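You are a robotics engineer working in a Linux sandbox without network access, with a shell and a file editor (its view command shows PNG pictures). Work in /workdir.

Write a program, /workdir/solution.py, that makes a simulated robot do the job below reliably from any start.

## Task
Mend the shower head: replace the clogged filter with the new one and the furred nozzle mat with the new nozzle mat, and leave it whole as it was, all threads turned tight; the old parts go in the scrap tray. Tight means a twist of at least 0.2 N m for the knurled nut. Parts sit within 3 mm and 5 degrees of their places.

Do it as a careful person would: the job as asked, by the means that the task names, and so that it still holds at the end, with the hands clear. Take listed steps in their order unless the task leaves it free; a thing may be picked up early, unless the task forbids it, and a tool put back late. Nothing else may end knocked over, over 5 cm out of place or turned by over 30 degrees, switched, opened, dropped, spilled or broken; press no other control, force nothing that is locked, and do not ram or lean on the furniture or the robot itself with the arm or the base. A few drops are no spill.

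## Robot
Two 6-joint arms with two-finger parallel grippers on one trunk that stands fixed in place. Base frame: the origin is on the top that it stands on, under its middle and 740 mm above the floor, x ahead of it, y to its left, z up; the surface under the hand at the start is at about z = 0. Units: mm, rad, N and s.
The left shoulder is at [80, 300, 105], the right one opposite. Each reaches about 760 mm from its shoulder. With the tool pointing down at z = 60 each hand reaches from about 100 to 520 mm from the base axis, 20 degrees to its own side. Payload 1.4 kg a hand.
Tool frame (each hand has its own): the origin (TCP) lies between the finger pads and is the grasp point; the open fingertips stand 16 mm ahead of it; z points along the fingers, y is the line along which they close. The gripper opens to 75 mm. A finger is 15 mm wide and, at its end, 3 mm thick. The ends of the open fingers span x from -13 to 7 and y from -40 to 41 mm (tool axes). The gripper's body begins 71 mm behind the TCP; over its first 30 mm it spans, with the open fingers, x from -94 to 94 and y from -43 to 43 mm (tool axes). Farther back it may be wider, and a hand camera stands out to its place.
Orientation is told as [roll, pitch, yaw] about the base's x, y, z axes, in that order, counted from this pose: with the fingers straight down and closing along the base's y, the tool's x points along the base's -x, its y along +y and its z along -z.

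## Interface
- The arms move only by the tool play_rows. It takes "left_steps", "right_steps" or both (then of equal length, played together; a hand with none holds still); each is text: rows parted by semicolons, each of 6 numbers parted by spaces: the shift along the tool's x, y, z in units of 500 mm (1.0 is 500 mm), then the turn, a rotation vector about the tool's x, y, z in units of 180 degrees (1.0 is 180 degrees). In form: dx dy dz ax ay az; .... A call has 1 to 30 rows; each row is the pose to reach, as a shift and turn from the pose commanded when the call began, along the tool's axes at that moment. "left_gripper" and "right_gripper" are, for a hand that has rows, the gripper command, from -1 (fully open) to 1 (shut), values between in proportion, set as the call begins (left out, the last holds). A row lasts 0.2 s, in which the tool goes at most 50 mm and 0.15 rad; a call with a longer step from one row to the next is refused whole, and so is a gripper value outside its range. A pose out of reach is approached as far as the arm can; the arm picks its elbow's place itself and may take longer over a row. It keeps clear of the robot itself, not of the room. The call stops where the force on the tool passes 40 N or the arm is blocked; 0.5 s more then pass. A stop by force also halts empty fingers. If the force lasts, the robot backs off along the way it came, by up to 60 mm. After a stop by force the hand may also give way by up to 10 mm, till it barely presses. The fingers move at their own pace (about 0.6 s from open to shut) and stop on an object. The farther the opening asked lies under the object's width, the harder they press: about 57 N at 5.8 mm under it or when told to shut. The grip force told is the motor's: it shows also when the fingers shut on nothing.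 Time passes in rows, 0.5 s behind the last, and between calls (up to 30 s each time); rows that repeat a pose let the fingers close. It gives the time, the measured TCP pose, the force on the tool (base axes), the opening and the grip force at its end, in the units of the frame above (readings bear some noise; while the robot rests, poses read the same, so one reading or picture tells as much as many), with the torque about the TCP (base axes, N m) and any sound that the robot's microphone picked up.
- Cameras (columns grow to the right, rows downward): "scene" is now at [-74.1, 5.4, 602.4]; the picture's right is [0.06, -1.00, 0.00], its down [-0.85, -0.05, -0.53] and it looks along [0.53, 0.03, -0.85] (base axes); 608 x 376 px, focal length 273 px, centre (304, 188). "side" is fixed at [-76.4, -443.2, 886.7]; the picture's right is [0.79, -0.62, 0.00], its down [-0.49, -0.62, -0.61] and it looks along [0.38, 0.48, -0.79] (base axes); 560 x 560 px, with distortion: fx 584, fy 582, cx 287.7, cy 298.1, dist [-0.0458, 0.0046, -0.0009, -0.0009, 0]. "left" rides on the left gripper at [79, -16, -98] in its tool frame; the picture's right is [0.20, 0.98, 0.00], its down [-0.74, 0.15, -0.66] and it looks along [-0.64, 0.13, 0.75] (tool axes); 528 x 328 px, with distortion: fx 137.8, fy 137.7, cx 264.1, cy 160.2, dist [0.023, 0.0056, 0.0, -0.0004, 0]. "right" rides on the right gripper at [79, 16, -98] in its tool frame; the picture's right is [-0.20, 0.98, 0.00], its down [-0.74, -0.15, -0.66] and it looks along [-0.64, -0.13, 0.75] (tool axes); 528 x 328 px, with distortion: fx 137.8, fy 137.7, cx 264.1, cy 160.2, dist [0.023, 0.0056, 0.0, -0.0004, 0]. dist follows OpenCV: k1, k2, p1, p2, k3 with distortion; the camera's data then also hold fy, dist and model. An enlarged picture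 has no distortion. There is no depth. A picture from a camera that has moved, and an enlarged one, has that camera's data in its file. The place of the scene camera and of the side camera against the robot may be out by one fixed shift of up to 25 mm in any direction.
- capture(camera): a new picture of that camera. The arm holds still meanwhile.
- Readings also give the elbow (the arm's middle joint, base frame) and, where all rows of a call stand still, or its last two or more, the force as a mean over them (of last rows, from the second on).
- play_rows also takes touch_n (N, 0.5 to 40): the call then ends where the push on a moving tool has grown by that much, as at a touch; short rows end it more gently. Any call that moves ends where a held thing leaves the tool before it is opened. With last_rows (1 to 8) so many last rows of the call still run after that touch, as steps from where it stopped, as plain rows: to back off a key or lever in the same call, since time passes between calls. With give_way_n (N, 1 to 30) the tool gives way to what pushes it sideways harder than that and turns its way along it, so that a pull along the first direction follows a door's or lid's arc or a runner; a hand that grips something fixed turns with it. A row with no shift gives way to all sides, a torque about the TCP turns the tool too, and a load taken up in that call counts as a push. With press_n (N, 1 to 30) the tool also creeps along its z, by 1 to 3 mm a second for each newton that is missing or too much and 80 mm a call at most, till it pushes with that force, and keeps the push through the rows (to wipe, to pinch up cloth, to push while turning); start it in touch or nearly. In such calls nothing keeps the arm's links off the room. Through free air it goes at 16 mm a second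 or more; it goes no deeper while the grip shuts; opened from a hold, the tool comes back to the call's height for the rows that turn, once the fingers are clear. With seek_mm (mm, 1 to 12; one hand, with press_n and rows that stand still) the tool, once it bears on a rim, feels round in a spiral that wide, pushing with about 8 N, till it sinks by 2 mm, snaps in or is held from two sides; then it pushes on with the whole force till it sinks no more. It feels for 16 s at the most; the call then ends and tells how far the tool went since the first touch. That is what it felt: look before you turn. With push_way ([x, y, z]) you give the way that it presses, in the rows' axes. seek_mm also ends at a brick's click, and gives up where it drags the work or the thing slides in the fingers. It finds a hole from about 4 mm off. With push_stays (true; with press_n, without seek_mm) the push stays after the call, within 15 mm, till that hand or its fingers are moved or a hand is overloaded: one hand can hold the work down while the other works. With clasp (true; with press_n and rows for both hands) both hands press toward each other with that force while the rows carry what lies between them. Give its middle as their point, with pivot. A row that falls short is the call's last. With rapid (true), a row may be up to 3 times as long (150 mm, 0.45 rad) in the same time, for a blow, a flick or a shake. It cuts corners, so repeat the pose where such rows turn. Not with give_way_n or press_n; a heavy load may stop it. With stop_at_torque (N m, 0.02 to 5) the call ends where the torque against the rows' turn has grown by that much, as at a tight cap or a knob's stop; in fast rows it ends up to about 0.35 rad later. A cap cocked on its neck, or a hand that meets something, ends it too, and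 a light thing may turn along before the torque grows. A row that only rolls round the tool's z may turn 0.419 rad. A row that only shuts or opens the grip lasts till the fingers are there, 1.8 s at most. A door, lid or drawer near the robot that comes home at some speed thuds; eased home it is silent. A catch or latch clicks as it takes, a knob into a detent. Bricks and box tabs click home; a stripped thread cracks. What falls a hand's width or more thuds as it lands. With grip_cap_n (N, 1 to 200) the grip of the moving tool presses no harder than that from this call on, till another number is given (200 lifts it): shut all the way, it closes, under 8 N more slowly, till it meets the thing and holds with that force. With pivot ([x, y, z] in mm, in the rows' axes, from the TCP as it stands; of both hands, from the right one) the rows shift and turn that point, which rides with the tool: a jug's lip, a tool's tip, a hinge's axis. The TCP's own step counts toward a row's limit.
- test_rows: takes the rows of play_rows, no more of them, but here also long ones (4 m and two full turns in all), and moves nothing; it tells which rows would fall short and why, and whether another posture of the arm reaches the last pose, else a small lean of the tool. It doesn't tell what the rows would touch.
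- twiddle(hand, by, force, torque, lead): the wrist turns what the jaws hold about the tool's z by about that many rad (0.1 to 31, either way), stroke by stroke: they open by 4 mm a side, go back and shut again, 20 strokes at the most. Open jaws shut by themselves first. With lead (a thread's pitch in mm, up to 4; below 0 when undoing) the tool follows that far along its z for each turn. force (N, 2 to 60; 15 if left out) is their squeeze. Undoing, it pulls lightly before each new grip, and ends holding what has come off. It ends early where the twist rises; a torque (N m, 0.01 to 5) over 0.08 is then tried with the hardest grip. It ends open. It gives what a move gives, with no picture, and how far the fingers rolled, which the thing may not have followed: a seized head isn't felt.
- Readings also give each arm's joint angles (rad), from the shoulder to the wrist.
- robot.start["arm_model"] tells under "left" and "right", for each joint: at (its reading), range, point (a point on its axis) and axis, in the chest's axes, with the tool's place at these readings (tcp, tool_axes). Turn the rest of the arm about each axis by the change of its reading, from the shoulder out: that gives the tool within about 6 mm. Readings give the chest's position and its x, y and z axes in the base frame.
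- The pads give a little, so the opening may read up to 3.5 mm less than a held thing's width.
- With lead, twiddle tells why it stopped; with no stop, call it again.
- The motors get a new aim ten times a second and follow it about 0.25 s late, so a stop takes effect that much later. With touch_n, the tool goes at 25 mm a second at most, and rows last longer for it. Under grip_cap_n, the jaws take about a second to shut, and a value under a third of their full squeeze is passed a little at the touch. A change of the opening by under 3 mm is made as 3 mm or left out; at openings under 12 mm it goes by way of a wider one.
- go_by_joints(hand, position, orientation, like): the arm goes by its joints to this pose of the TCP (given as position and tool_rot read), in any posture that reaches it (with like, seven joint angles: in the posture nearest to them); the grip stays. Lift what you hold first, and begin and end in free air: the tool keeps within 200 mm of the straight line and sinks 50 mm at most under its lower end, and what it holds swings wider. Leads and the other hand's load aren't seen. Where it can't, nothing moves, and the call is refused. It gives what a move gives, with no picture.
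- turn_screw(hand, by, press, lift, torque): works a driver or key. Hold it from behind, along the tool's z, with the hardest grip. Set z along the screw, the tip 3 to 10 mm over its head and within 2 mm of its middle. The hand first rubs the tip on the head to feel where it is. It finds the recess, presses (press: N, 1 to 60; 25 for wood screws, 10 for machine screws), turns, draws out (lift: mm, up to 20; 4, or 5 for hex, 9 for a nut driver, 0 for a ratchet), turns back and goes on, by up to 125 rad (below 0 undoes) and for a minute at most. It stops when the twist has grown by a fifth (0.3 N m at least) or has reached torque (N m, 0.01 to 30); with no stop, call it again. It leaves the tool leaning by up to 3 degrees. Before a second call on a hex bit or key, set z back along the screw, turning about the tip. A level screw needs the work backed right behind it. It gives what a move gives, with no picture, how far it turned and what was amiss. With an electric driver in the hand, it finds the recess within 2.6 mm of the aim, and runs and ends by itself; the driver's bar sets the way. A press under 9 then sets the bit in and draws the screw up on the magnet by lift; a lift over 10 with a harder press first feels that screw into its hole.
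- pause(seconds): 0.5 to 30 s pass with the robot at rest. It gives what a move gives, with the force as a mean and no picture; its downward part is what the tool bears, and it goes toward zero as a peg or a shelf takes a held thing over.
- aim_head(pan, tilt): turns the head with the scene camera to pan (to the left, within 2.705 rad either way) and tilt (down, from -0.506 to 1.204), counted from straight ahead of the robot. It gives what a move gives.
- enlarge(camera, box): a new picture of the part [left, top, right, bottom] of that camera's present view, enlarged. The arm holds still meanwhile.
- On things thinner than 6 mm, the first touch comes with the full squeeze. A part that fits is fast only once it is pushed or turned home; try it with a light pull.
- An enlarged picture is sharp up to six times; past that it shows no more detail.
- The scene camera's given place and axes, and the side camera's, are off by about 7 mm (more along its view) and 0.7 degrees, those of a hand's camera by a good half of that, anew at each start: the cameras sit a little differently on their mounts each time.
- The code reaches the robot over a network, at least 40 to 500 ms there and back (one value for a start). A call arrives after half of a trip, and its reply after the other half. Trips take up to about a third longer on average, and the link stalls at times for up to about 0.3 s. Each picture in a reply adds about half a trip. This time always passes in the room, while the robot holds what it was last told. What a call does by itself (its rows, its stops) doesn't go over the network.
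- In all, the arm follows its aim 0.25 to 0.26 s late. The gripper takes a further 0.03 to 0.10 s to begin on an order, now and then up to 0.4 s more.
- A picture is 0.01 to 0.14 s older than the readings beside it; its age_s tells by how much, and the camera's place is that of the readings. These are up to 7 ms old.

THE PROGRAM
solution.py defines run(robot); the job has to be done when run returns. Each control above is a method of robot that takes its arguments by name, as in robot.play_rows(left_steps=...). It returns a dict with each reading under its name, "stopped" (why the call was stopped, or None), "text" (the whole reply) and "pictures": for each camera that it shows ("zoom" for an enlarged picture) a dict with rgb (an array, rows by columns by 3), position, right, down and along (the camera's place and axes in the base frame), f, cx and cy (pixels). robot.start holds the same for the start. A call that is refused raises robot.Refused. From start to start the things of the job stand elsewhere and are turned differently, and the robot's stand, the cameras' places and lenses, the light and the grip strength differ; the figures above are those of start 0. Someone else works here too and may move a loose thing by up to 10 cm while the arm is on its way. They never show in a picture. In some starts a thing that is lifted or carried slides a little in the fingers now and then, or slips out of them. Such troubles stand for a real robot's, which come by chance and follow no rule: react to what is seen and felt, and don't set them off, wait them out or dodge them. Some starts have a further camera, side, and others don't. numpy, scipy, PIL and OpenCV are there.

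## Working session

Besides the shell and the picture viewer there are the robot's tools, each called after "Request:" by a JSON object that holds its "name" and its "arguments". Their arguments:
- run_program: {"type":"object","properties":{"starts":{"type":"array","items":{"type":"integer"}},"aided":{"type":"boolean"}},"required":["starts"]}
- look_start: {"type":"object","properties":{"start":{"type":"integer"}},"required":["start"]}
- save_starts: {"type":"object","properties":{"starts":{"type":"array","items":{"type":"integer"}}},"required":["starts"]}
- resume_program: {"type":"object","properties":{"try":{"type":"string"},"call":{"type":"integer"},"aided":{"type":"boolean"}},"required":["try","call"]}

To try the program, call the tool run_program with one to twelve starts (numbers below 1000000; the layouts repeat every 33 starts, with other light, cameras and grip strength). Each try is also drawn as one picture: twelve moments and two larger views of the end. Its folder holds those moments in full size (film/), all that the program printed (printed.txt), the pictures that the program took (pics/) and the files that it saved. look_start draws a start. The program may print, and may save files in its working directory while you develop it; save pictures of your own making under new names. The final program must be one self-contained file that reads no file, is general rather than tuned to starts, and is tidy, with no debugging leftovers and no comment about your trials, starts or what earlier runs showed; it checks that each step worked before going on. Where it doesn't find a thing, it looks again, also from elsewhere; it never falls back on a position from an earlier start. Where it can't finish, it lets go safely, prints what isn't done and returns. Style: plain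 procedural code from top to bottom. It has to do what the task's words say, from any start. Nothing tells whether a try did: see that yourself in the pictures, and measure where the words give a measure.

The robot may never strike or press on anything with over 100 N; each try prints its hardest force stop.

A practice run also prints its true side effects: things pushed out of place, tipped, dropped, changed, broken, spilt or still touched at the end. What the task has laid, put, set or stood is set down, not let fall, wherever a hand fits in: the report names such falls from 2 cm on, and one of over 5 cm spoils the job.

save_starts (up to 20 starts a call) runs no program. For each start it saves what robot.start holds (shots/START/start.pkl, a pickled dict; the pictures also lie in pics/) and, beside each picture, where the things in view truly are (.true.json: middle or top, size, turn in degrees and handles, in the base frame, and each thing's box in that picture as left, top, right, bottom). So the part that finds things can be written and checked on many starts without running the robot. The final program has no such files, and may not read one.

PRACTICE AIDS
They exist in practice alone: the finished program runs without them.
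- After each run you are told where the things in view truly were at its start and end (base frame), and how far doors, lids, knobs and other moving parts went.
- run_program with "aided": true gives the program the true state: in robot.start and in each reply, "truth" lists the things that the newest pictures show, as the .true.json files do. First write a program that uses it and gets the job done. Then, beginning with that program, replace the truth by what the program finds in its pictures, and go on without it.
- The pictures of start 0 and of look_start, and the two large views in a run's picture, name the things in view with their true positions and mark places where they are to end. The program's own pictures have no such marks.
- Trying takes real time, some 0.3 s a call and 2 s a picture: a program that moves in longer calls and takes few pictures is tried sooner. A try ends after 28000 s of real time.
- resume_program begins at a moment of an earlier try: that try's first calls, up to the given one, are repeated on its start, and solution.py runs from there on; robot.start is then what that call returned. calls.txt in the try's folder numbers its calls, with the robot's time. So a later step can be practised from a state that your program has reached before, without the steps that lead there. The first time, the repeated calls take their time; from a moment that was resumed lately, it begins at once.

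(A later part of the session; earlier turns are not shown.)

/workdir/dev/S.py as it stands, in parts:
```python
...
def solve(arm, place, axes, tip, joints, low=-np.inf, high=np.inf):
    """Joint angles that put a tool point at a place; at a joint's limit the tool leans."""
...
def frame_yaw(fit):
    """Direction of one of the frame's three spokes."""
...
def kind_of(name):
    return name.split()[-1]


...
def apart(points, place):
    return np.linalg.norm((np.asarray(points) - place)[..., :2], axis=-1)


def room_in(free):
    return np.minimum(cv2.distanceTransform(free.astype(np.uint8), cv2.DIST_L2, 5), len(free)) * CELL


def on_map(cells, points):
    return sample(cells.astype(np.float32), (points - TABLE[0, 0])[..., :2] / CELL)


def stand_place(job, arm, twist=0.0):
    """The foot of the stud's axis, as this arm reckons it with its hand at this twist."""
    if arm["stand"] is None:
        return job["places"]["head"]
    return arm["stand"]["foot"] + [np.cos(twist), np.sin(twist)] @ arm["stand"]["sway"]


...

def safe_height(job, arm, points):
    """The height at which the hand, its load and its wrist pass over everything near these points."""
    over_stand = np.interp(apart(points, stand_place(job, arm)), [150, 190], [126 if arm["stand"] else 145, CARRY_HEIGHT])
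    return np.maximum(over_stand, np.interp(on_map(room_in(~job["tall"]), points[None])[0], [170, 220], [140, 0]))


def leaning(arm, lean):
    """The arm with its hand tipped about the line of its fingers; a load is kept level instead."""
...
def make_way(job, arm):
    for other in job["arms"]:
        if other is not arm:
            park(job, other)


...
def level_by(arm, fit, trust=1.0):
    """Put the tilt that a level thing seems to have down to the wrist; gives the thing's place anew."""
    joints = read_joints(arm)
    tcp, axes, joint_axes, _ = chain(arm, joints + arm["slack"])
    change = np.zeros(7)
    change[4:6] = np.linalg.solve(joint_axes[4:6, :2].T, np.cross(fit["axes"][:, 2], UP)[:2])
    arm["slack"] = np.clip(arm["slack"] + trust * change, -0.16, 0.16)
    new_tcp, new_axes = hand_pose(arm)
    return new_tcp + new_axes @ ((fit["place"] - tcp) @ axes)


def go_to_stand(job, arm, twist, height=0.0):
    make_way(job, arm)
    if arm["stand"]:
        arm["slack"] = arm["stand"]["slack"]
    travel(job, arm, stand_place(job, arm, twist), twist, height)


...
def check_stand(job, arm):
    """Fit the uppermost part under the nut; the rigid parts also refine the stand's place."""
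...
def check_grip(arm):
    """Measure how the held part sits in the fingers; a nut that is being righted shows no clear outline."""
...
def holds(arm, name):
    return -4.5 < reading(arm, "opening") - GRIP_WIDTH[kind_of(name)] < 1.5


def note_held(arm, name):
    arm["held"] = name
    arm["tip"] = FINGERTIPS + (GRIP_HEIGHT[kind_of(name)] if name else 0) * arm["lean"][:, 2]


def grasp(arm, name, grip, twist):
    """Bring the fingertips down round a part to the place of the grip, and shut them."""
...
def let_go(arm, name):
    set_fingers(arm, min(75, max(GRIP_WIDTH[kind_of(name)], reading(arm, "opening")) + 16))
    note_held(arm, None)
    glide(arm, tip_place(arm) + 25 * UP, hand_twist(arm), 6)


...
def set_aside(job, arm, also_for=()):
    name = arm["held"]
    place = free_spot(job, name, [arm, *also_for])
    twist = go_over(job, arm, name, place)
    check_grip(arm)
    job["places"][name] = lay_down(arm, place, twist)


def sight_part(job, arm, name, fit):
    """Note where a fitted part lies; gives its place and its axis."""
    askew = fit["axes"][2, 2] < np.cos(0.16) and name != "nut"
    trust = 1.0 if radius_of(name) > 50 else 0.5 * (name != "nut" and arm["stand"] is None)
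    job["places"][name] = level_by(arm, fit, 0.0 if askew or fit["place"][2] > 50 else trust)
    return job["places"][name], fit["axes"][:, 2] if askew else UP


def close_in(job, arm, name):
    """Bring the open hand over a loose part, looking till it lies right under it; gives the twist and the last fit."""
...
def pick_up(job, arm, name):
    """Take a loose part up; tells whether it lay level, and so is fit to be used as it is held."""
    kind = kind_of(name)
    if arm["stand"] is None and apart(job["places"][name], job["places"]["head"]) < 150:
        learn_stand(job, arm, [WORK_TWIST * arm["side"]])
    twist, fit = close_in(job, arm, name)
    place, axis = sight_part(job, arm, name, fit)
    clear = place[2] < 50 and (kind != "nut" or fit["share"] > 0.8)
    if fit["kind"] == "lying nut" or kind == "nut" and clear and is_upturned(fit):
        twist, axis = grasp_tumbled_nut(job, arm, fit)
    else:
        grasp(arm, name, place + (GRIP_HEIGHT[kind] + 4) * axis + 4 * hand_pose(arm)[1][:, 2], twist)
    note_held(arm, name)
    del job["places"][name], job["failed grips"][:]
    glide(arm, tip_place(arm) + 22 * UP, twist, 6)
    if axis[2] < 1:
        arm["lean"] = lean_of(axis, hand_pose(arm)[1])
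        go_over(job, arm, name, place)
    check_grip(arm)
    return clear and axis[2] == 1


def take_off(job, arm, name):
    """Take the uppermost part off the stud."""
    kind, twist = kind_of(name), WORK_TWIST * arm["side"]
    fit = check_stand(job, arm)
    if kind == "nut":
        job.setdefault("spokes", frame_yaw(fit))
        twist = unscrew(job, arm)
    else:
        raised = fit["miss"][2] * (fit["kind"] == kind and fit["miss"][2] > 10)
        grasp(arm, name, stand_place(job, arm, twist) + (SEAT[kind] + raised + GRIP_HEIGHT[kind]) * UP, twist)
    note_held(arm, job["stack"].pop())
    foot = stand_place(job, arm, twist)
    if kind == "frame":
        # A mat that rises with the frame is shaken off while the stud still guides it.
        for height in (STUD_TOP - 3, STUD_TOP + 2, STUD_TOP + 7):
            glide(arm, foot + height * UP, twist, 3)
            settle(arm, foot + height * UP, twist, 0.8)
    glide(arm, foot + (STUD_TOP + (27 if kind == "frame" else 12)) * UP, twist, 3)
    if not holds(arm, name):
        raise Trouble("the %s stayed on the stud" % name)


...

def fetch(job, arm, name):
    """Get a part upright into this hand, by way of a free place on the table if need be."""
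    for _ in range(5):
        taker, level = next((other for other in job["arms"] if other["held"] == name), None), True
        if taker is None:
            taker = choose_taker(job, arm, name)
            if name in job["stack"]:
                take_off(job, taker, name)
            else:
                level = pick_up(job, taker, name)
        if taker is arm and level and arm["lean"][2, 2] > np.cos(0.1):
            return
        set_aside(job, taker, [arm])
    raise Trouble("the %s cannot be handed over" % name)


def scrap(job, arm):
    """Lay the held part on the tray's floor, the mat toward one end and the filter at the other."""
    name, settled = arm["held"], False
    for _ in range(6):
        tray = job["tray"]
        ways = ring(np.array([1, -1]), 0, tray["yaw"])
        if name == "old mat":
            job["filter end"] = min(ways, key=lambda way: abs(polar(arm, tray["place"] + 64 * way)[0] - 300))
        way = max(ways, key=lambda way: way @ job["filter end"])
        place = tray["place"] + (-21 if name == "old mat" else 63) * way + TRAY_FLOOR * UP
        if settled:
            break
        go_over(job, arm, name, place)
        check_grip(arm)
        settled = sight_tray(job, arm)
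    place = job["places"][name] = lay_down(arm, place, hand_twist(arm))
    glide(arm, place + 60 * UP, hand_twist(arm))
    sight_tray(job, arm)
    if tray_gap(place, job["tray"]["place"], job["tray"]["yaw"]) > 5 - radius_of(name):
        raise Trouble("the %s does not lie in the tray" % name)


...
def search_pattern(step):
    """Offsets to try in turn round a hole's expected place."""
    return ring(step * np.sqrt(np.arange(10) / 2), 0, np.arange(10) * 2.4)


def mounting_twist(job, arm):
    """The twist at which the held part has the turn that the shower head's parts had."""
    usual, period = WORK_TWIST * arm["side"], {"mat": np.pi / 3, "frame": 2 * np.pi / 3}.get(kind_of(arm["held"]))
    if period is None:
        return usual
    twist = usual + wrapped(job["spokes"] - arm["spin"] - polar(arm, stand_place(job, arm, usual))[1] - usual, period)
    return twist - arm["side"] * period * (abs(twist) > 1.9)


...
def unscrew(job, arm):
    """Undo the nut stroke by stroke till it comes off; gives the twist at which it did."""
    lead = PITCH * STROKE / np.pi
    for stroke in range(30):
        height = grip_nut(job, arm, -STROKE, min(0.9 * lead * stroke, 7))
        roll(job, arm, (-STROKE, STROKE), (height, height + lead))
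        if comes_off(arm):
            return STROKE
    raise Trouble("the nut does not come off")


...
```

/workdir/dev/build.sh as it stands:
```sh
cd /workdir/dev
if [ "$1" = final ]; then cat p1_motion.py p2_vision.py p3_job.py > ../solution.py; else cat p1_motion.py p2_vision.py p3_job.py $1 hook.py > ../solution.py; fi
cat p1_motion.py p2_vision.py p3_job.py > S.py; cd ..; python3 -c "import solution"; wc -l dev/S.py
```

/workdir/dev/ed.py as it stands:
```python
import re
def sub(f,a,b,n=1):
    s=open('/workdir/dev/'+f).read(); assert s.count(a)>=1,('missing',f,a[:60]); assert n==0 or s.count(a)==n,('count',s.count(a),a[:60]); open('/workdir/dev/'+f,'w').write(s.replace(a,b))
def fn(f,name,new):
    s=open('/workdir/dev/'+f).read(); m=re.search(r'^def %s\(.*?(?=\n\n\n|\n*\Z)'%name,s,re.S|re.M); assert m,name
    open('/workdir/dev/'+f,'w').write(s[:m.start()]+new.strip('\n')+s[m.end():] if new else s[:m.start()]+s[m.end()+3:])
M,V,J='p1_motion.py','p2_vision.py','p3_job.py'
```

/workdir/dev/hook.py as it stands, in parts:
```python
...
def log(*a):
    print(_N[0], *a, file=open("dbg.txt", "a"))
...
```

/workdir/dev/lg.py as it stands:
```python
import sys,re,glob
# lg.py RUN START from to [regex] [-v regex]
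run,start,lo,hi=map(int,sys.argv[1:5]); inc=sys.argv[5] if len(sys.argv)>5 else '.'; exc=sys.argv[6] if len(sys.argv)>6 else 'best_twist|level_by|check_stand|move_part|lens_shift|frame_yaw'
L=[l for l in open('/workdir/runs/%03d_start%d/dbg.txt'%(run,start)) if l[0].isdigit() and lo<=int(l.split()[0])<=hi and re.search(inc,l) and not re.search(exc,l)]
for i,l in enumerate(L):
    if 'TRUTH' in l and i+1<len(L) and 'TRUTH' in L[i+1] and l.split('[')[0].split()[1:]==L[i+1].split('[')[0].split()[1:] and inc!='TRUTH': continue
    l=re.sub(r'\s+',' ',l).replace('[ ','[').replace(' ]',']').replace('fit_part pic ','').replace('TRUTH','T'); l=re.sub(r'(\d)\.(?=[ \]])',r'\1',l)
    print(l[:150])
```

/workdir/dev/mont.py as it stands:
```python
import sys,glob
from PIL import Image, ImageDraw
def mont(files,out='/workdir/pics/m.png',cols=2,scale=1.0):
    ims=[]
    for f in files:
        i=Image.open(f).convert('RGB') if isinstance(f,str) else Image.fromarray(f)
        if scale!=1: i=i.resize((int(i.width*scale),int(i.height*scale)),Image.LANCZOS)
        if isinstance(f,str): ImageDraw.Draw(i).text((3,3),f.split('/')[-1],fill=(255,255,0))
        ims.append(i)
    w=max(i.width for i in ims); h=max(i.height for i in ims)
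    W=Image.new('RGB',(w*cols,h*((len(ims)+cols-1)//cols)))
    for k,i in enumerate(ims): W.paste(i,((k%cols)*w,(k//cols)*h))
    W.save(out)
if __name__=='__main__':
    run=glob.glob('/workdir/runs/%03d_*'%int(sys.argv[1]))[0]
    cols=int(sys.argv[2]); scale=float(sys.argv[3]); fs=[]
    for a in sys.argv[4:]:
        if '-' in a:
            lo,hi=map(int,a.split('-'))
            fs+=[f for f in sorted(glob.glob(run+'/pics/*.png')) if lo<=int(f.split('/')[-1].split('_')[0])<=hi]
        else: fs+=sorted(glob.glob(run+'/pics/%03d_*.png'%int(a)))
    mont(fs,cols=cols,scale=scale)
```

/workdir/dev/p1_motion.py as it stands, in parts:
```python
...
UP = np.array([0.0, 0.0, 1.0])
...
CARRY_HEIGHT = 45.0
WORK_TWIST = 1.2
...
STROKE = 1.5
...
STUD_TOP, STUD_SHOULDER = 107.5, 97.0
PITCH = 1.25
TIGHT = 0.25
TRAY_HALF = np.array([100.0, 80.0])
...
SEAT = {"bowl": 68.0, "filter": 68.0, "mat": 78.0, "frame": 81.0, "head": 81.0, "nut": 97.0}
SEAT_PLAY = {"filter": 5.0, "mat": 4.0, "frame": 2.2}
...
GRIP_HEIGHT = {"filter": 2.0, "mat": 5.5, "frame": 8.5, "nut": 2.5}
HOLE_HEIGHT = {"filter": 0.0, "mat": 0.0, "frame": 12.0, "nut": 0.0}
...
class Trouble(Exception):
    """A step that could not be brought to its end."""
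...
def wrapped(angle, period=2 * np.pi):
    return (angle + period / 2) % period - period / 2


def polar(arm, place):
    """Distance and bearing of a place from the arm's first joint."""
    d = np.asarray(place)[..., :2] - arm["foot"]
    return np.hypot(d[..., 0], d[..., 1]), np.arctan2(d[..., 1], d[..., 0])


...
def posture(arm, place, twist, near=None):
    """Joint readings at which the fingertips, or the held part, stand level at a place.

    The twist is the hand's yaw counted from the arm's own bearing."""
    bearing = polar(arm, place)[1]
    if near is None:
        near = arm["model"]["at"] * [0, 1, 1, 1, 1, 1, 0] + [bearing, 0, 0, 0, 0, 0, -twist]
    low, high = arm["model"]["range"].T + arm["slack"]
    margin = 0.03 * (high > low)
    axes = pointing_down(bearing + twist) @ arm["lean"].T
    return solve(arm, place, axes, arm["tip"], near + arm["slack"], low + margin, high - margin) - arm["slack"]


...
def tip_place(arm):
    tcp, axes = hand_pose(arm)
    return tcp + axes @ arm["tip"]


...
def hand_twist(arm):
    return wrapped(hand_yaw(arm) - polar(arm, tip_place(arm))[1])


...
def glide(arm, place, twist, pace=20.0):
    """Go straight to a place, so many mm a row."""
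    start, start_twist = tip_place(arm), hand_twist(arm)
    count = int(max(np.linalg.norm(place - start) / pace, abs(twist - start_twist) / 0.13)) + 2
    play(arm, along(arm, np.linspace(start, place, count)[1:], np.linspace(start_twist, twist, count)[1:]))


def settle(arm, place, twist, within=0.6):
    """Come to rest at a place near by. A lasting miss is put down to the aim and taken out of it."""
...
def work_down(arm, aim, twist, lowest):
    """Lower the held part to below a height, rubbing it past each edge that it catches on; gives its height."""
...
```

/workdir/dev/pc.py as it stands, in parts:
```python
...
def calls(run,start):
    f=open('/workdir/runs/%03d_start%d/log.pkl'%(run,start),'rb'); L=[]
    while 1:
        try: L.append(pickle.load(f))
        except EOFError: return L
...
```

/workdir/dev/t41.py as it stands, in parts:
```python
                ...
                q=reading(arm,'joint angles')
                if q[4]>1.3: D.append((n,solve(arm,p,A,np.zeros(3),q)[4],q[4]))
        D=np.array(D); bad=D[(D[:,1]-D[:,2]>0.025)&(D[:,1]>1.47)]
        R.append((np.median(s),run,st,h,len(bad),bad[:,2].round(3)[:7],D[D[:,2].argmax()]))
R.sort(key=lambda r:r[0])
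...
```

```bash
cd /workdir/dev && python3 - <<'E'
s=open('t41.py').read()
s=s.replace("if q[4]>1.3: D.append((n,solve(arm,p,A,np.zeros(3),q)[4],q[4]))","""if q[4]>1.3:
                    sl=[float(x) for m,x in re.findall(r'^(\\d+) +level_by %s .*\\[ *(-?[\\d.]+) +-?[\\d.]+ *\\]$'%h[0].upper(),T,re.M) if int(m)<=n+3] or [s[0]]
                    D.append((n,solve(arm,p,A,np.zeros(3),q)[4],q[4])); ALL.append((int(run),int(st),n,sl[-1],D[-1][1]-q[4],q[4]+np.radians(sl[-1]),*q[[0,1,3,4,5,6]]))""").replace("R=[]","R=[]; ALL=[]")
s=s.split("R.sort")[0]+"""
ALL=np.array(ALL); np.save('all4.npy',ALL)
print(ALL[(ALL[:,4]>0.022)&(ALL[:,5]>1.5)])
print(ALL[np.argsort(-ALL[:,5])][(np.sort(-ALL[:,5])<-1.565)][::4])
"""
open('t43.py','w').write(s)
E
python3 t43.py
```

```text
[[ 23.     13.     18.      4.3     0.029   1.552   0.01    0.44    1.194   1.477   1.566   0.01 ]
 [ 27.     43.    356.      3.5     0.025   1.538  -0.063   0.883   1.143   1.477   2.047  -0.754]
 [ 27.     43.    357.      3.5     0.025   1.538  -0.066   0.895   1.134   1.477   2.047  -0.749]
 [ 27.     43.    358.      3.5     0.048   1.539  -0.065   0.876   1.14    1.478   2.046  -0.744]
 [ 27.     43.    359.      3.5     0.07    1.539  -0.066   0.876   1.147   1.478   2.049  -0.742]
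 [ 28.     10.    363.      4.2     0.027   1.543   1.091   0.895   0.513   1.47    1.607   0.003]
 [ 28.     10.    364.      4.2     0.026   1.544   1.091   0.897   0.517   1.471   1.607   0.   ]
 [ 28.     20.      1.      5.4     0.057   1.543   0.009   0.44    1.185   1.449   1.566   0.007]
 [ 28.     22.    198.      3.8     0.032   1.558   1.133   1.014   0.55    1.492   1.546   1.087]
 [ 28.     22.    202.      3.8     0.024   1.523   1.133   0.909   0.712   1.457   1.545   1.079]
 [ 28.     27.     11.      7.6     0.084   1.555   0.009   0.433   1.189   1.422   1.566   0.005]
 [ 28.     27.    188.      7.7     0.091   1.549   0.923   0.604   0.878   1.415   1.56    1.112]
 [ 28.     27.    190.      7.7     0.094   1.546   0.962   0.663   0.845   1.412   1.571   1.103]
 [ 28.     27.    192.      7.7     0.092   1.548   0.962   0.66    0.826   1.414   1.574   1.105]
 [ 28.     27.    193.      7.7     0.082   1.548   0.972   0.668   0.846   1.414   1.583   1.105]
 [ 28.     27.    195.      7.7     0.084   1.546   0.969   0.67    0.84    1.412   1.581   1.105]
 [ 28.     28.    224.      2.2     0.026   1.527  -0.192   0.801   0.766   1.489   1.552   0.002]
 [ 28.     46.     11.      4.7     0.029   1.559   0.007   0.45    1.173   1.477   1.569   0.009]
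 [ 28.     46.    220.      4.7     0.045   1.52   -0.482   0.901   0.679   1.438   1.552   1.087]]
[[ 28.     27.     12.      7.6     0.      1.618  -0.194  -0.101   1.761   1.485   1.574  -0.003]
 [ 28.     27.     13.      7.6    -0.001   1.617  -0.195  -0.101   1.761   1.484   1.574   0.002]
 [ 28.      6.    313.      5.7    -0.005   1.61    0.784   0.717   0.712   1.511   1.627  -0.663]
 [ 28.      6.    299.      5.7    -0.004   1.609   0.634   0.742   0.672   1.51    1.522   0.398]
 [ 28.      6.    712.      5.7    -0.004   1.609   1.248   0.632   0.876   1.51    1.623   0.002]
 [ 28.      6.    306.      5.7    -0.002   1.607   0.607   0.637   0.864   1.508   1.609   1.354]
 [ 28.      6.    627.      5.7     0.002   1.603   1.25    0.628   0.873   1.504   1.623   0.002]
 [ 28.      6.    962.      5.7     0.003   1.602   1.262   0.618   0.89    1.503   1.621   0.005]
 [ 28.      6.    545.      5.7     0.005   1.6     1.246   0.623   0.881   1.501   1.618   0.   ]
 [ 28.      6.    324.      5.7     0.009   1.596   0.613   0.579   0.946   1.497   1.613   1.796]
 [ 28.     10.    267.      4.3    -0.008   1.583   1.129   0.564   0.981   1.508   1.499   0.499]
 [ 28.     10.    250.      4.3    -0.004   1.581   1.323   0.29    1.421   1.506   1.484   0.681]
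 [ 28.     10.    281.      4.3    -0.003   1.579   1.211   0.578   0.955   1.504   1.604   0.265]
 [ 26.     40.    158.      4.2     0.001   1.577  -0.665   0.738   1.407   1.504   1.471   0.077]
 [ 26.     40.    160.      4.2     0.002   1.576  -0.663   0.763   1.401   1.503   1.473   0.079]
 [ 26.     40.    155.      4.2     0.002   1.576  -0.665   0.668   1.415   1.503   1.477   0.079]
 [ 26.     40.    162.      4.2     0.      1.574  -0.663   0.787   1.396   1.501   1.473   0.079]
 [ 28.     10.     11.      3.9    -0.      1.574   0.005   0.45    1.176   1.506   1.567   0.026]
 [ 27.     40.    277.      4.2    -0.009   1.572  -0.705   0.74    1.443   1.499   1.459   0.098]
 [ 27.     43.    154.      3.5    -0.006   1.571  -0.597   0.538   1.187   1.51    1.124   0.771]
 [ 28.     46.     16.      4.7    -0.003   1.571  -0.194  -0.101   1.756   1.489   1.573   0.002]
 [ 24.     25.     22.      3.8     0.003   1.569   0.789   0.372   1.225   1.503   1.569   0.002]
 [ 26.     40.    169.      4.2     0.009   1.569  -0.663   0.719   1.415   1.496   1.471   0.077]
 [ 28.     10.     22.      4.3     0.012   1.569   0.836   0.316   1.311   1.494   1.571  -0.002]
 [ 26.     40.    167.      4.2     0.005   1.567  -0.665   0.796   1.395   1.494   1.473   0.079]
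 [ 28.     22.     21.      4.7     0.004   1.567  -0.068  -0.157   1.81    1.485   1.569  -0.66 ]
 [ 28.     22.     20.      4.7     0.005   1.566  -0.07   -0.155   1.808   1.484   1.571  -0.658]
 [ 24.     27.     22.      3.8     0.007   1.565   0.836   0.38    1.216   1.499   1.569   0.003]]
```

```bash
cd /workdir/dev
cat > lf.py <<'E'
import pc,sys,numpy as np
run,st=map(int,sys.argv[1:3]); last={}
for n,name,k,r in pc.calls(run,st):
    for t in r.get('truth',[]):
        if 'centre' in t and ('leaf' in t['name'] or 'tray' in t['name']):
            v=np.round([*t['centre'],t['yaw'],t['tilt']],0).tolist()
            if last.get(t['name'],(0,0))[1]!=v: print(n,'(seen %s)'%last.get(t['name'],(0,))[0],t['name'][-7:],v,[x for x in k if 'steps' in x],r.get('left_position'),r.get('right_position'))
            last[t['name']]=(n,v)
E
python3 lf.py 28 28; python3 lf.py 28 31
```

```text
0 (seen 0) ap tray [456.0, -365.0, 13.0, -71.0, 0.0] [] [306.2, 296.2, 127.5] [398.0, -295.6, 117.3]
0 (seen 0) leaflet [444.0, 25.0, 133.0, -51.0, 0.0] [] [306.2, 296.2, 127.5] [398.0, -295.6, 117.3]
324 (seen 323) leaflet [414.0, -48.0, 133.0, -34.0, 0.0] ['left_steps'] [95.9, 141.5, 156.7] [262.3, -338.6, 162.6]
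343 (seen 342) leaflet [431.0, -58.0, 133.0, -33.0, 0.0] ['left_steps'] [193.5, -77.0, 164.9] [262.2, -338.7, 162.6]
357 (seen 356) leaflet [443.0, -31.0, 133.0, -41.0, 0.0] ['left_steps'] [215.0, 147.5, 156.7] [262.3, -338.7, 162.6]
358 (seen 357) leaflet [451.0, -7.0, 133.0, -47.0, 0.0] ['left_steps'] [253.7, 346.9, 165.4] [262.3, -338.6, 162.6]
0 (seen 0) ap tray [290.0, -158.0, 13.0, -86.0, 0.0] [] [398.2, 296.8, 111.8] [397.5, -296.2, 118.5]
0 (seen 0) leaflet [623.0, 123.0, 133.0, -99.0, 0.0] [] [398.2, 296.8, 111.8] [397.5, -296.2, 118.5]
246 (seen 245) ap tray [287.0, -158.0, 13.0, -85.0, 0.0] ['right_steps'] [260.2, 334.0, 162.9] [287.2, -89.6, 23.2]
```

```bash
cd /workdir/dev && python3 lg.py 28 27 30 140 'TRUTH face|TRUTH knur|roll' xx | head -16; for s in 28 45 10 31 46 9 22 20 29; do python3 lg.py 28 $s 400 700 'roll . \(1.50 -1.50|STOPPED stopped in row.*torque' xx | tail -7 | sed -E 's/.*(Tz[-0-9.]*).*/\1/; s/.*STOPPED stopped in (row [0-9]*).*/\1/; /TROUBLE/d' | tr '\n' ' '; echo; done
```

```text
37 roll L (1.20 -1.50) (117.31 99.50) -> at[283 63.8 103.4] F[-2 4 -3] Tz0.05 o50.0 g0 
40 T knurled nut [291, 54, 106, 87, 0] 
40 roll L (-1.50 1.50) (99.50 100.10) -> at[281.8 65 104.2] F[5 -5 4] Tz-0.09 o25.9 g57 
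44 roll L (1.49 -1.50) (98.77 100.04) -> at[282.2 63.4 104] F[4 -5 2] Tz0.05 o50.0 g0 
48 T knurled nut [291, 54, 106, -102, 0] 
48 roll L (-1.50 1.50) (100.04 100.63) -> at[282.4 65.9 104.4] F[4 -3 2] Tz-0.09 o25.9 g57 
52 roll L (1.50 -1.50) (98.87 100.57) -> at[282.8 63 105.7] F[4 -4 2] Tz0.06 o50.0 g0 
55 T knurled nut [291, 54, 107, 69, 0] 
55 roll L (-1.50 1.50) (100.57 101.17) -> at[282.2 65.8 104.5] F[5 -5 4] Tz0.01 o25.5 g56 
57 T knurled nut [291, 54, 107, 69, 0] 
59 roll L (1.50 -1.50) (97.39 101.11) -> at[283 62.6 106.5] F[0 -1 1] Tz0.02 o49.6 g0 
64 T knurled nut [291, 54, 107, -120, 0] 
64 roll L (-1.50 1.50) (101.11 101.71) -> at[282.2 66 104.6] F[2 -2 2] Tz-0.06 o25.5 g57 
66 T knurled nut [291, 54, 107, -119, 0] 
68 roll L (1.49 -1.50) (99.29 101.65) -> at[282.1 62.8 103.7] F[3 -4 2] Tz0.06 o50.3 g0 
72 T knurled nut [291, 54, 108, 52, 0] 
row 21 row 3 
row 20 row 3 
row 23 row 3 
row 21 row 3 
row 20 row 3 
row 21 row 3 
row 20 row 3 
row 20 row 3 
row 17 row 3 
```

```bash
cd /workdir/dev && python3 - <<'E'
import pc
for st in (28,45,10,31,46,9):
    L=pc.calls(28,st); o=[]
    for i,(n,name,k,r) in enumerate(L):
        if 'stop_at_torque' in k:
            h='left' if 'left_steps' in k else 'right'
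            t=[t for t in r.get('truth',[]) if 'nut' in t['name']]
            o.append('%.2f%s'%(r[h+'_ft_torque'][2],'*(%.1f,%.1f)'%(t[0]['yaw'],t[0]['centre'][2]) if r['stopped'] and t else ''))
            if r['stopped'] and st==28: print([l for l in r['text'].split('\n') if not l.startswith(('left','right_','chest','head'))])
    print(st,len(o),' '.join(o[-6:]))
print(t)
E
```

```text
['t: 1082.2', "right joints allow a turn about the tool's z of: [1.047, -3.142]", 'stopped in row 21 (right hand): the torque grew by the amount asked; the commanded pose is now the measured one']
['t: 1093.5', "right joints allow a turn about the tool's z of: [3.665, -0.698]", 'stopped in row 3 (right hand): the torque grew by the amount asked; the commanded pose is now the measured one']
28 13 0.09 0.02 0.07 0.03 -0.05*(-40.0,105.0) -0.27*(-40.0,105.0)
45 13 0.10 0.06 0.02 0.05 -0.14*(20.0,105.0) -0.27*(20.0,105.0)
10 13 0.01 0.06 0.05 0.04 -0.15*(80.0,105.0) -0.01*(80.0,105.0)
31 13 0.04 0.03 0.07 0.04 -0.17*(-39.0,105.0) -0.21*(-39.0,105.0)
46 13 0.07 0.07 0.11 0.08 -0.20*(59.0,105.0) -0.12*(59.0,105.0)
9 13 0.11 0.11 0.11 0.04 -0.19*(-46.0,105.0) -0.18*(-46.0,105.0)
[{'name': 'knurled nut', 'centre': [258.0, 36.0, 105.0], 'size': [27.0, 27.0, 16.0], 'yaw': -46.0, 'tilt': 0, 'foot_top_z': [97.0, 113.0]}]
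```

```bash
cd /workdir/dev && cat > t44.py <<'E'
import glob,re,numpy as np
np.set_printoptions(precision=1,suppress=True,linewidth=200)
num=r'\[([^\]]*)\]'; V=lambda s:np.array(s.split(),float)
M={};TL={}
for f in sorted(glob.glob('/workdir/runs/02[38]_start*/dbg.txt')):
    step=None; cal=set(); arm=None; L=open(f).read().split('\n'); first=False
    for l in L:
        m=re.search(r'move_part +(.*)',l)
        if m: step=m[1]
        m=re.search(r'check_stand +([LR])',l)
        if m: cal.add(m[1])
        m=re.search(r'pick_up +([LR])',l)
        if m: arm=m[1]; first=True
        m=re.search(r'fit_part pic (\w+) '+num+r' (\d+) (\d+) -> fit'+num+' tilt'+num+r' ([\d.]+)',l)
        if m and step and float(m[7])>.5:
            if 'mount' in step and m[1] in step and m[3]=='4' and V(m[2])[2]<95: M.setdefault(m[1],[]).append(V(m[5])[2]-V(m[2])[2])
            if m[3]=='60' and first and m[1] in step: TL.setdefault((m[1],arm in cal),[]).append(np.hypot(*V(m[6]))); first=False
for k,v in M.items(): print(k,np.sort(v[::2] if k=='frame' else v))
for k,v in TL.items(): print(k,np.sort(v))
E
python3 t44.py
```

```text
filter [1.5 1.6 1.7 1.7 1.9 2.2 2.2 2.2 2.3 2.4 2.4 2.4 2.4 2.5 2.6 2.6 2.8 2.8 3.1 3.3 3.3]
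mat [0.  0.2 0.4 0.4 0.4 0.5 0.5 0.5 0.6 0.6 0.8 0.9 0.9 1.  1.  1.2 1.2 1.2 1.3 1.4 1.7]
frame [-3.2 -0.5 -0.3 -0.3 -0.1 -0.1 -0.1 -0.1  0.   0.   0.   0.1  0.1  0.1  0.1  0.2  0.2  0.3  0.3  0.3  0.3]
('filter', True) [0.  0.1 0.1 0.1 0.2 0.2 0.4 0.5 0.5 0.5 0.5 0.5 0.6 0.7 0.7 0.7 0.8 0.8 0.9 0.9 1.  1.  1.  1.1 1.1 1.1 1.2 1.2 1.3 1.3 1.3 1.4 1.5 2.5 6.6 6.9 7.  7.3 7.3 7.4 7.5 7.5 7.7]
('mat', True) [0.3 0.4 0.4 0.4 0.4 0.5 0.6 0.6 0.6 0.6 0.7 0.7 0.8 0.9 0.9 1.1 1.2 1.4 1.6 1.6 1.8]
('frame', True) [0.  0.1 0.2 0.3 0.4 0.4 0.6 0.6 0.8 0.9 1.  1.  1.  1.  1.  1.1 1.2 1.3 1.3 1.3 1.3 1.7 7.6]
('nut', True) [0.7 0.9 0.9 1.1 1.1 1.3 1.3 1.4 1.5 1.6 1.6 1.7 1.7 1.8 2.1 2.1 2.1 2.2 2.5 2.5 2.9 2.9 3.  3.3 3.6 4.8 6.4]
('mat', False) [0.9 1.  2.4 2.7 3.5 3.8 5.9]
('filter', False) [0.2 0.9 2.6]
```

```bash
cd /workdir/dev && cat > e10.py <<'E'
from ed import *
fn(M,'work_up','')
s=open(M).read().rstrip('\n')+'\n'; open(M,'w').write(s)
sub(M,'''    low, high = arm["model"]["range"].T + arm["slack"]
    margin = 0.03 * (high > low)
''','''    low, high = arm["model"]["range"].T + [np.maximum(arm["slack"], 0), np.minimum(arm["slack"], 0)]
    margin = 0.03 * (high > low)
''')
fn(J,'safe_height','''def safe_height(job, arm, points):
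    """The height at which the hand, its load and its wrist pass over everything near these points."""
    stand = stand_place(job, arm)
    over_stand = np.interp(apart(points, stand), [150, 190], [stand[2] + 125 if arm["stand"] else 150, CARRY_HEIGHT])
    over_tall = np.interp(on_map(room_in(~job["tall"]), points[None])[0], [125, 165, 185, 235], [205, 140, 140, 0])
    return np.maximum(over_stand, over_tall)
''')
sub(J,'np.clip(arm["slack"] + trust * change, -0.16, 0.16)','np.clip(arm["slack"] + trust * change, -0.2, 0.2)')
sub(J,'''< np.cos(0.16) and name != "nut"''','''< np.cos(0.07 if arm["stand"] else 0.22) and name != "nut"''')
sub(J,'''def go_to_stand(job, arm, twist, height=0.0):
    make_way(job, arm)
    if arm["stand"]:
        arm["slack"] = arm["stand"]["slack"]
''','''def reset_level(arm):
    """Go back to the wrist's error as found at the stand, which is sure to be level."""
    arm["slack"] = arm["stand"]["slack"] if arm["stand"] else np.zeros(7)


def go_to_stand(job, arm, twist, height=0.0):
    make_way(job, arm)
    reset_level(arm)
''')
sub(J,'''    twist, fit = close_in(job, arm, name)
''','''    reset_level(arm)
    twist, fit = close_in(job, arm, name)
''')
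fn(J,'take_off','''def grip_on_stud(job, arm, name):
    """Get the uppermost part on the stud into the hand, undoing it if it is the nut."""
    kind, twist = kind_of(name), WORK_TWIST * arm["side"]
    fit = check_stand(job, arm)
    if kind == "nut":
        job.setdefault("spokes", frame_yaw(fit))
        unscrew(job, arm)
    else:
        raised = fit["miss"][2] * (fit["kind"] == kind and fit["miss"][2] > SEAT_PLAY[kind])
        grasp(arm, name, stand_place(job, arm, twist) + (SEAT[kind] + raised + GRIP_HEIGHT[kind]) * UP, twist)
    note_held(arm, job["stack"].pop())


def take_off(job, arm, name):
    """Take the uppermost part off the stud."""
    grip_on_stud(job, arm, name)
    twist = hand_twist(arm)
    foot = stand_place(job, arm, twist)
    if name == "frame":
        # A mat that rises with the frame is shaken off while the stud still guides it.
        for height in (STUD_TOP - 3, STUD_TOP + 2, STUD_TOP + 7):
            glide(arm, foot + height * UP, twist, 3)
            settle(arm, foot + height * UP, twist, 0.8)
    glide(arm, foot + (STUD_TOP + (27 if name == "frame" else 12)) * UP, twist, 3)
    if not holds(arm, name):
        raise Trouble("the %s stayed on the stud" % name)
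''')
sub(J,'''till it comes off; gives the twist at which it did."""''','''till it comes off."""''')
sub(J,'''            return STROKE
''','''            return
''')
fn(J,'mounting_twist','''def mounting_twist(job, arm, near):
    """The twist near this one at which the held part has the turn that the shower head's parts had."""
    period = {"mat": np.pi / 3, "frame": 2 * np.pi / 3}.get(kind_of(arm["held"]))
    if period is None:
        return near
    twist = near + wrapped(job["spokes"] - arm["spin"] - polar(arm, stand_place(job, arm, near))[1] - near, period)
    return twist - np.sign(twist) * period * (abs(twist) > 1.9)
''')
fn(J,'mount','''def thread_on(job, arm):
    """Work the held part down the stud, minding how it sits in the fingers; tells whether it is on the stud."""
    kind = kind_of(arm["held"])
    mouth, seated = STUD_TOP - HOLE_HEIGHT[kind], SEAT[kind] + SEAT_PLAY[kind]
    for offset in search_pattern(1.5):
        check_grip(arm)
        twist = mounting_twist(job, arm, hand_twist(arm))
        foot = stand_place(job, arm, twist) + offset
        height = tip_place(arm)[2] - foot[2]
        if height < seated and abs(twist - hand_twist(arm)) < 0.04:
            break
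        start = foot + (mouth + 5 if height > mouth - 4 else height + 2) * UP
        glide(arm, start, twist, 4)
        if height > mouth - 4:
            settle(arm, start, twist)
        height = work_down(arm, start, twist, foot[2] + seated) - foot[2]
    return height < mouth - 4


def mount(job, arm):
    """Put the held part on its seat and see that it lies there."""
    name, kind = arm["held"], kind_of(arm["held"])
    if apart(tip_place(arm), stand_place(job, arm, hand_twist(arm))) > 10:
        go_to_stand(job, arm, mounting_twist(job, arm, WORK_TWIST * arm["side"]))
    if not thread_on(job, arm):
        set_aside(job, arm)
        raise Trouble("the %s does not go onto the stud" % name)
    job["stack"].append(name)
    let_go(arm, name)
    fit = check_stand(job, arm)
    if fit["kind"] != kind or abs(fit["miss"][2]) > SEAT_PLAY[kind]:
        raise Trouble("the %s does not sit on its seat" % name)
''')
sub(J,'''            fetch(job, arm, name)
            put(job, arm)
''','''            if put is mount and name in job["stack"]:
                grip_on_stud(job, arm, name)
            fetch(job, arm, name)
            put(job, arm)
''')
sub(J,'(-21 if name == "old mat" else 63)','(-24 if name == "old mat" else 60)')
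E
python3 e10.py && sh build.sh && tail -5 p1_motion.py
```

```text
1476 dev/S.py
        heights.append(sink(arm, aim, twist, lowest - 7))
        if heights[-1] < lowest or heights[-3] - heights[-1] < 1.2:
            return heights[-1]
        rub(arm, np.r_[aim[:2], heights[-1] - 3], twist)
        aim = np.r_[aim[:2], tip_place(arm)[2] - 1]
```

```bash
cd /workdir/dev && python3 lg.py 28 9 470 500 'STOPPED|level_by|roll|settle' xx | cut -c1-120| tail -9; grep "level_by L" /workdir/runs/028_start9/dbg.txt | sed -n 2p;  cat > x5.py <<'E'


def run(robot):
    for k in range(14):
        d = 0.012 if k < 10 else -0.03
        r = robot.play_rows(left_steps=';'.join(['0 0 0 0 0 %f' % (d / np.pi)] * 3))
        log(k, r['left_ft_torque'], r['left_tool_rot'], r['left_joint angles'][-1])
E
sh build.sh x5.py
```

```text
482 roll L (1.50 -1.50) (100.03 99.50) -> at[246.9 43.9 107] F[3 -4 4] Tz0.04 o25.8 g57 
484 roll L (-1.49 1.50) (101.58 99.50) -> at[247 41.9 102.9] F[4 -3 2] Tz-0.04 o49.8 g0 
485 settle L [246.9 43.3 103.5] 1.50 1.20 -> at[247.5 42.3 103.8] F[-0 0 -1] Tz-0.01 o49.8 g0 
487 STOPPED stopped in row 21 (left hand): the torque grew by the amount asked; the commanded pose is now the measured o
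487 roll L (1.50 -1.50) (99.50 99.50) TROUBLE the left arm came to a halt: stopped in row 21 (left hand): the torque gre
489 roll L (-0.88 1.50) (101.26 99.50) -> at[245 42.9 103] F[1 -2 1] Tz-0.04 o50.4 g0 
490 settle L [246.9 43.3 103.5] 1.50 1.20 -> at[246 43.4 103.3] F[0 1 0] Tz-0.01 o50.4 g0 
492 STOPPED stopped in row 3 (left hand): the torque grew by the amount asked; the commanded pose is now the measured on
492 roll L (1.50 -1.50) (99.50 99.50) TROUBLE the left arm came to a halt: stopped in row 3 (left hand): the torque grew
25 level_by L fit[244.6  41.8  86.6] tilt[-0.3  0.3] 0.81 -> [245.5  42.9  86.6] [3.6 1.6]
1476 dev/S.py
```

Request:
{"name": "resume_program", "arguments": {"try": "028_start9", "call": 492, "aided": true}}

```text
start 9: the program ran to its end; ended at 1065 s after 14 calls; force stops 0; side effects: rose nut is still touched; picture: runs/031_start9/film.png
truly, at the start (base frame, mm): new filter middle [353.0, 89.0, 5.0], turned 23.0 degrees; new nozzle mat middle [376.0, 342.0, 8.0], turned -73.0 degrees; face frame middle [258.0, 36.0, 89.0], turned -85.0 degrees; knurled nut middle [258.0, 36.0, 105.0], turned -85.0 degrees; furred nozzle mat middle [258.0, 36.0, 85.0], turned -85.0 degrees; scrap tray top [299.0, -191.0, 4.0], turned -104.0 degrees; scrap tray middle [299.0, -191.0, 13.0], turned -104.0 degrees; shower head leaflet middle [618.0, 34.0, 133.0], turned -85.0 degrees
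truly, at the end (base frame, mm): new filter middle [258.0, 36.0, 73.0], turned -26.0 degrees; new nozzle mat middle [258.0, 35.0, 85.0], turned -146.0 degrees; face frame middle [258.0, 36.0, 89.0], turned -85.0 degrees; knurled nut middle [258.0, 36.0, 105.0], turned -46.0 degrees; clogged filter middle [316.0, -127.0, 9.0], turned -146.0 degrees; furred nozzle mat middle [292.0, -214.0, 12.0], turned -122.0 degrees; scrap tray top [299.0, -191.0, 4.0], turned -104.0 degrees; scrap tray middle [299.0, -191.0, 13.0], turned -104.0 degrees; shower head leaflet middle [618.0, 34.0, 133.0], turned -85.0 degrees
```

```bash
cd /workdir/dev && python3 lg.py 31 9 0 100 . 'filter|mat|tray'
```

```text
1 T face frame [258, 36, 89, -85, 0] 
1 T knurled nut [258, 36, 105, -46, 0] 
1 0 [0.01, 0.07, -0.07] [-0.068, 0.016, 0.555] 1.363 
2 1 [-0.03, 0.08, 0.03] [-0.068, 0.016, 0.553] 1.361 
3 2 [0.1, -0.07, 0.04] [-0.068, 0.016, 0.553] 1.361 
4 3 [0.26, 0.13, 0.08] [-0.068, 0.016, 0.552] 1.36 
5 4 [-0.21, 0.0, 0.26] [-0.068, 0.017, 0.55] 1.356 
6 5 [-0.09, -0.02, 0.3] [-0.066, 0.018, 0.547] 1.354 
7 6 [-0.08, -0.01, 0.34] [-0.064, 0.016, 0.541] 1.351 
8 7 [0.34, 0.21, 0.25] [-0.062, 0.018, 0.532] 1.34 
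9 8 [0.07, 0.08, 0.35] [-0.063, 0.017, 0.529] 1.337 
10 T knurled nut [258, 36, 105, -47, 0] 
10 9 [0.31, 0.21, 0.31] [-0.061, 0.017, 0.517] 1.325 
11 10 [0.13, 0.12, 0.14] [-0.061, 0.016, 0.517] 1.325 
12 T knurled nut [258, 36, 105, -46, 0] 
12 11 [-0.12, -0.1, 0.03] [-0.063, 0.018, 0.52] 1.328 
13 12 [0.02, 0.0, -0.12] [-0.063, 0.018, 0.524] 1.332 
14 13 [-0.3, -0.07, -0.23] [-0.065, 0.017, 0.539] 1.347 
```

```bash
cd /workdir/dev && cat > x5.py <<'E'


def run(robot):
    for t in (0.3, 0.4, 0.5, 0.65, 0.9):
        r = robot.play_rows(left_steps=';'.join('0 0 0 0 0 %f' % (0.1 * k / np.pi) for k in range(1, 7)), stop_at_torque=t)
        log(t, r['left_ft_torque'], r['left_tool_rot'], r['left_joint angles'][-1], r['left_opening'])
E
sh build.sh x5.py; grep -h "roll" /workdir/runs/02[0348]_start*/dbg.txt | grep -o 'o2[0-9.]* g[0-9]*' | cut -d' ' -f2 | sort | uniq -c
```

```text
1476 dev/S.py
      3 g49
     58 g50
    154 g51
    199 g52
     95 g53
     63 g54
    144 g55
     29 g56
    164 g57
     32 g58
```

Request:
{"name": "resume_program", "arguments": {"try": "028_start9", "call": 492, "aided": true}}

```text
start 9: the program ran to its end; ended at 1055 s after 5 calls; force stops 0; side effects: rose nut is still touched; picture: runs/032_start9/film.png
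truly, at the start (base frame, mm): new filter middle [353.0, 89.0, 5.0], turned 23.0 degrees; new nozzle mat middle [376.0, 342.0, 8.0], turned -73.0 degrees; face frame middle [258.0, 36.0, 89.0], turned -85.0 degrees; knurled nut middle [258.0, 36.0, 105.0], turned -85.0 degrees; furred nozzle mat middle [258.0, 36.0, 85.0], turned -85.0 degrees; scrap tray top [299.0, -191.0, 4.0], turned -104.0 degrees; scrap tray middle [299.0, -191.0, 13.0], turned -104.0 degrees; shower head leaflet middle [618.0, 34.0, 133.0], turned -85.0 degrees
truly, at the end (base frame, mm): new nozzle mat middle [258.0, 35.0, 85.0], turned -147.0 degrees; face frame middle [258.0, 36.0, 89.0], turned -86.0 degrees; knurled nut middle [258.0, 36.0, 105.0], turned -47.0 degrees; clogged filter middle [316.0, -127.0, 9.0], turned -146.0 degrees; furred nozzle mat middle [292.0, -214.0, 12.0], turned -122.0 degrees; scrap tray top [299.0, -191.0, 4.0], turned -104.0 degrees; scrap tray middle [299.0, -191.0, 13.0], turned -104.0 degrees; shower head leaflet middle [618.0, 34.0, 133.0], turned -85.0 degrees
```

```bash
cd /workdir/dev && python3 lg.py 32 9 0 100 . 'filter|mat|tray'
```

```text
1 T face frame [258, 36, 89, -85, 0] 
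1 T knurled nut [258, 36, 105, -46, 0] 
1 STOPPED stopped in row 3 (left hand): the torque grew by the amount asked; the commanded pose is now the measured one 
1 0.3 [-0.12, -0.07, -0.1] [-0.068, 0.014, 0.525] 1.333 25.5 
2 STOPPED stopped in row 3 (left hand): the torque grew by the amount asked; the commanded pose is now the measured one 
2 0.4 [0.19, 0.09, -0.08] [-0.066, 0.01, 0.461] 1.265 25.5 
3 STOPPED stopped in row 3 (left hand): the torque grew by the amount asked; the commanded pose is now the measured one 
3 0.5 [0.29, 0.12, -0.13] [-0.061, 0.014, 0.38] 1.19 25.8 
4 STOPPED stopped in row 3 (left hand): the torque grew by the amount asked; the commanded pose is now the measured one 
4 0.65 [-0.21, -0.03, -0.15] [-0.061, 0.01, 0.333] 1.143 25.8 
5 T face frame [258, 36, 89, -86, 0] 
5 T knurled nut [258, 36, 105, -47, 0] 
5 0.9 [-0.11, -0.02, 0.28] [-0.066, -0.035, -0.194] 0.653 24.6 
```

```bash
cd /workdir/dev && sed -i 's/^TIGHT = 0.25/TIGHT = 0.3/' p1_motion.py && sh build.sh
```

```text
1476 dev/S.py
```

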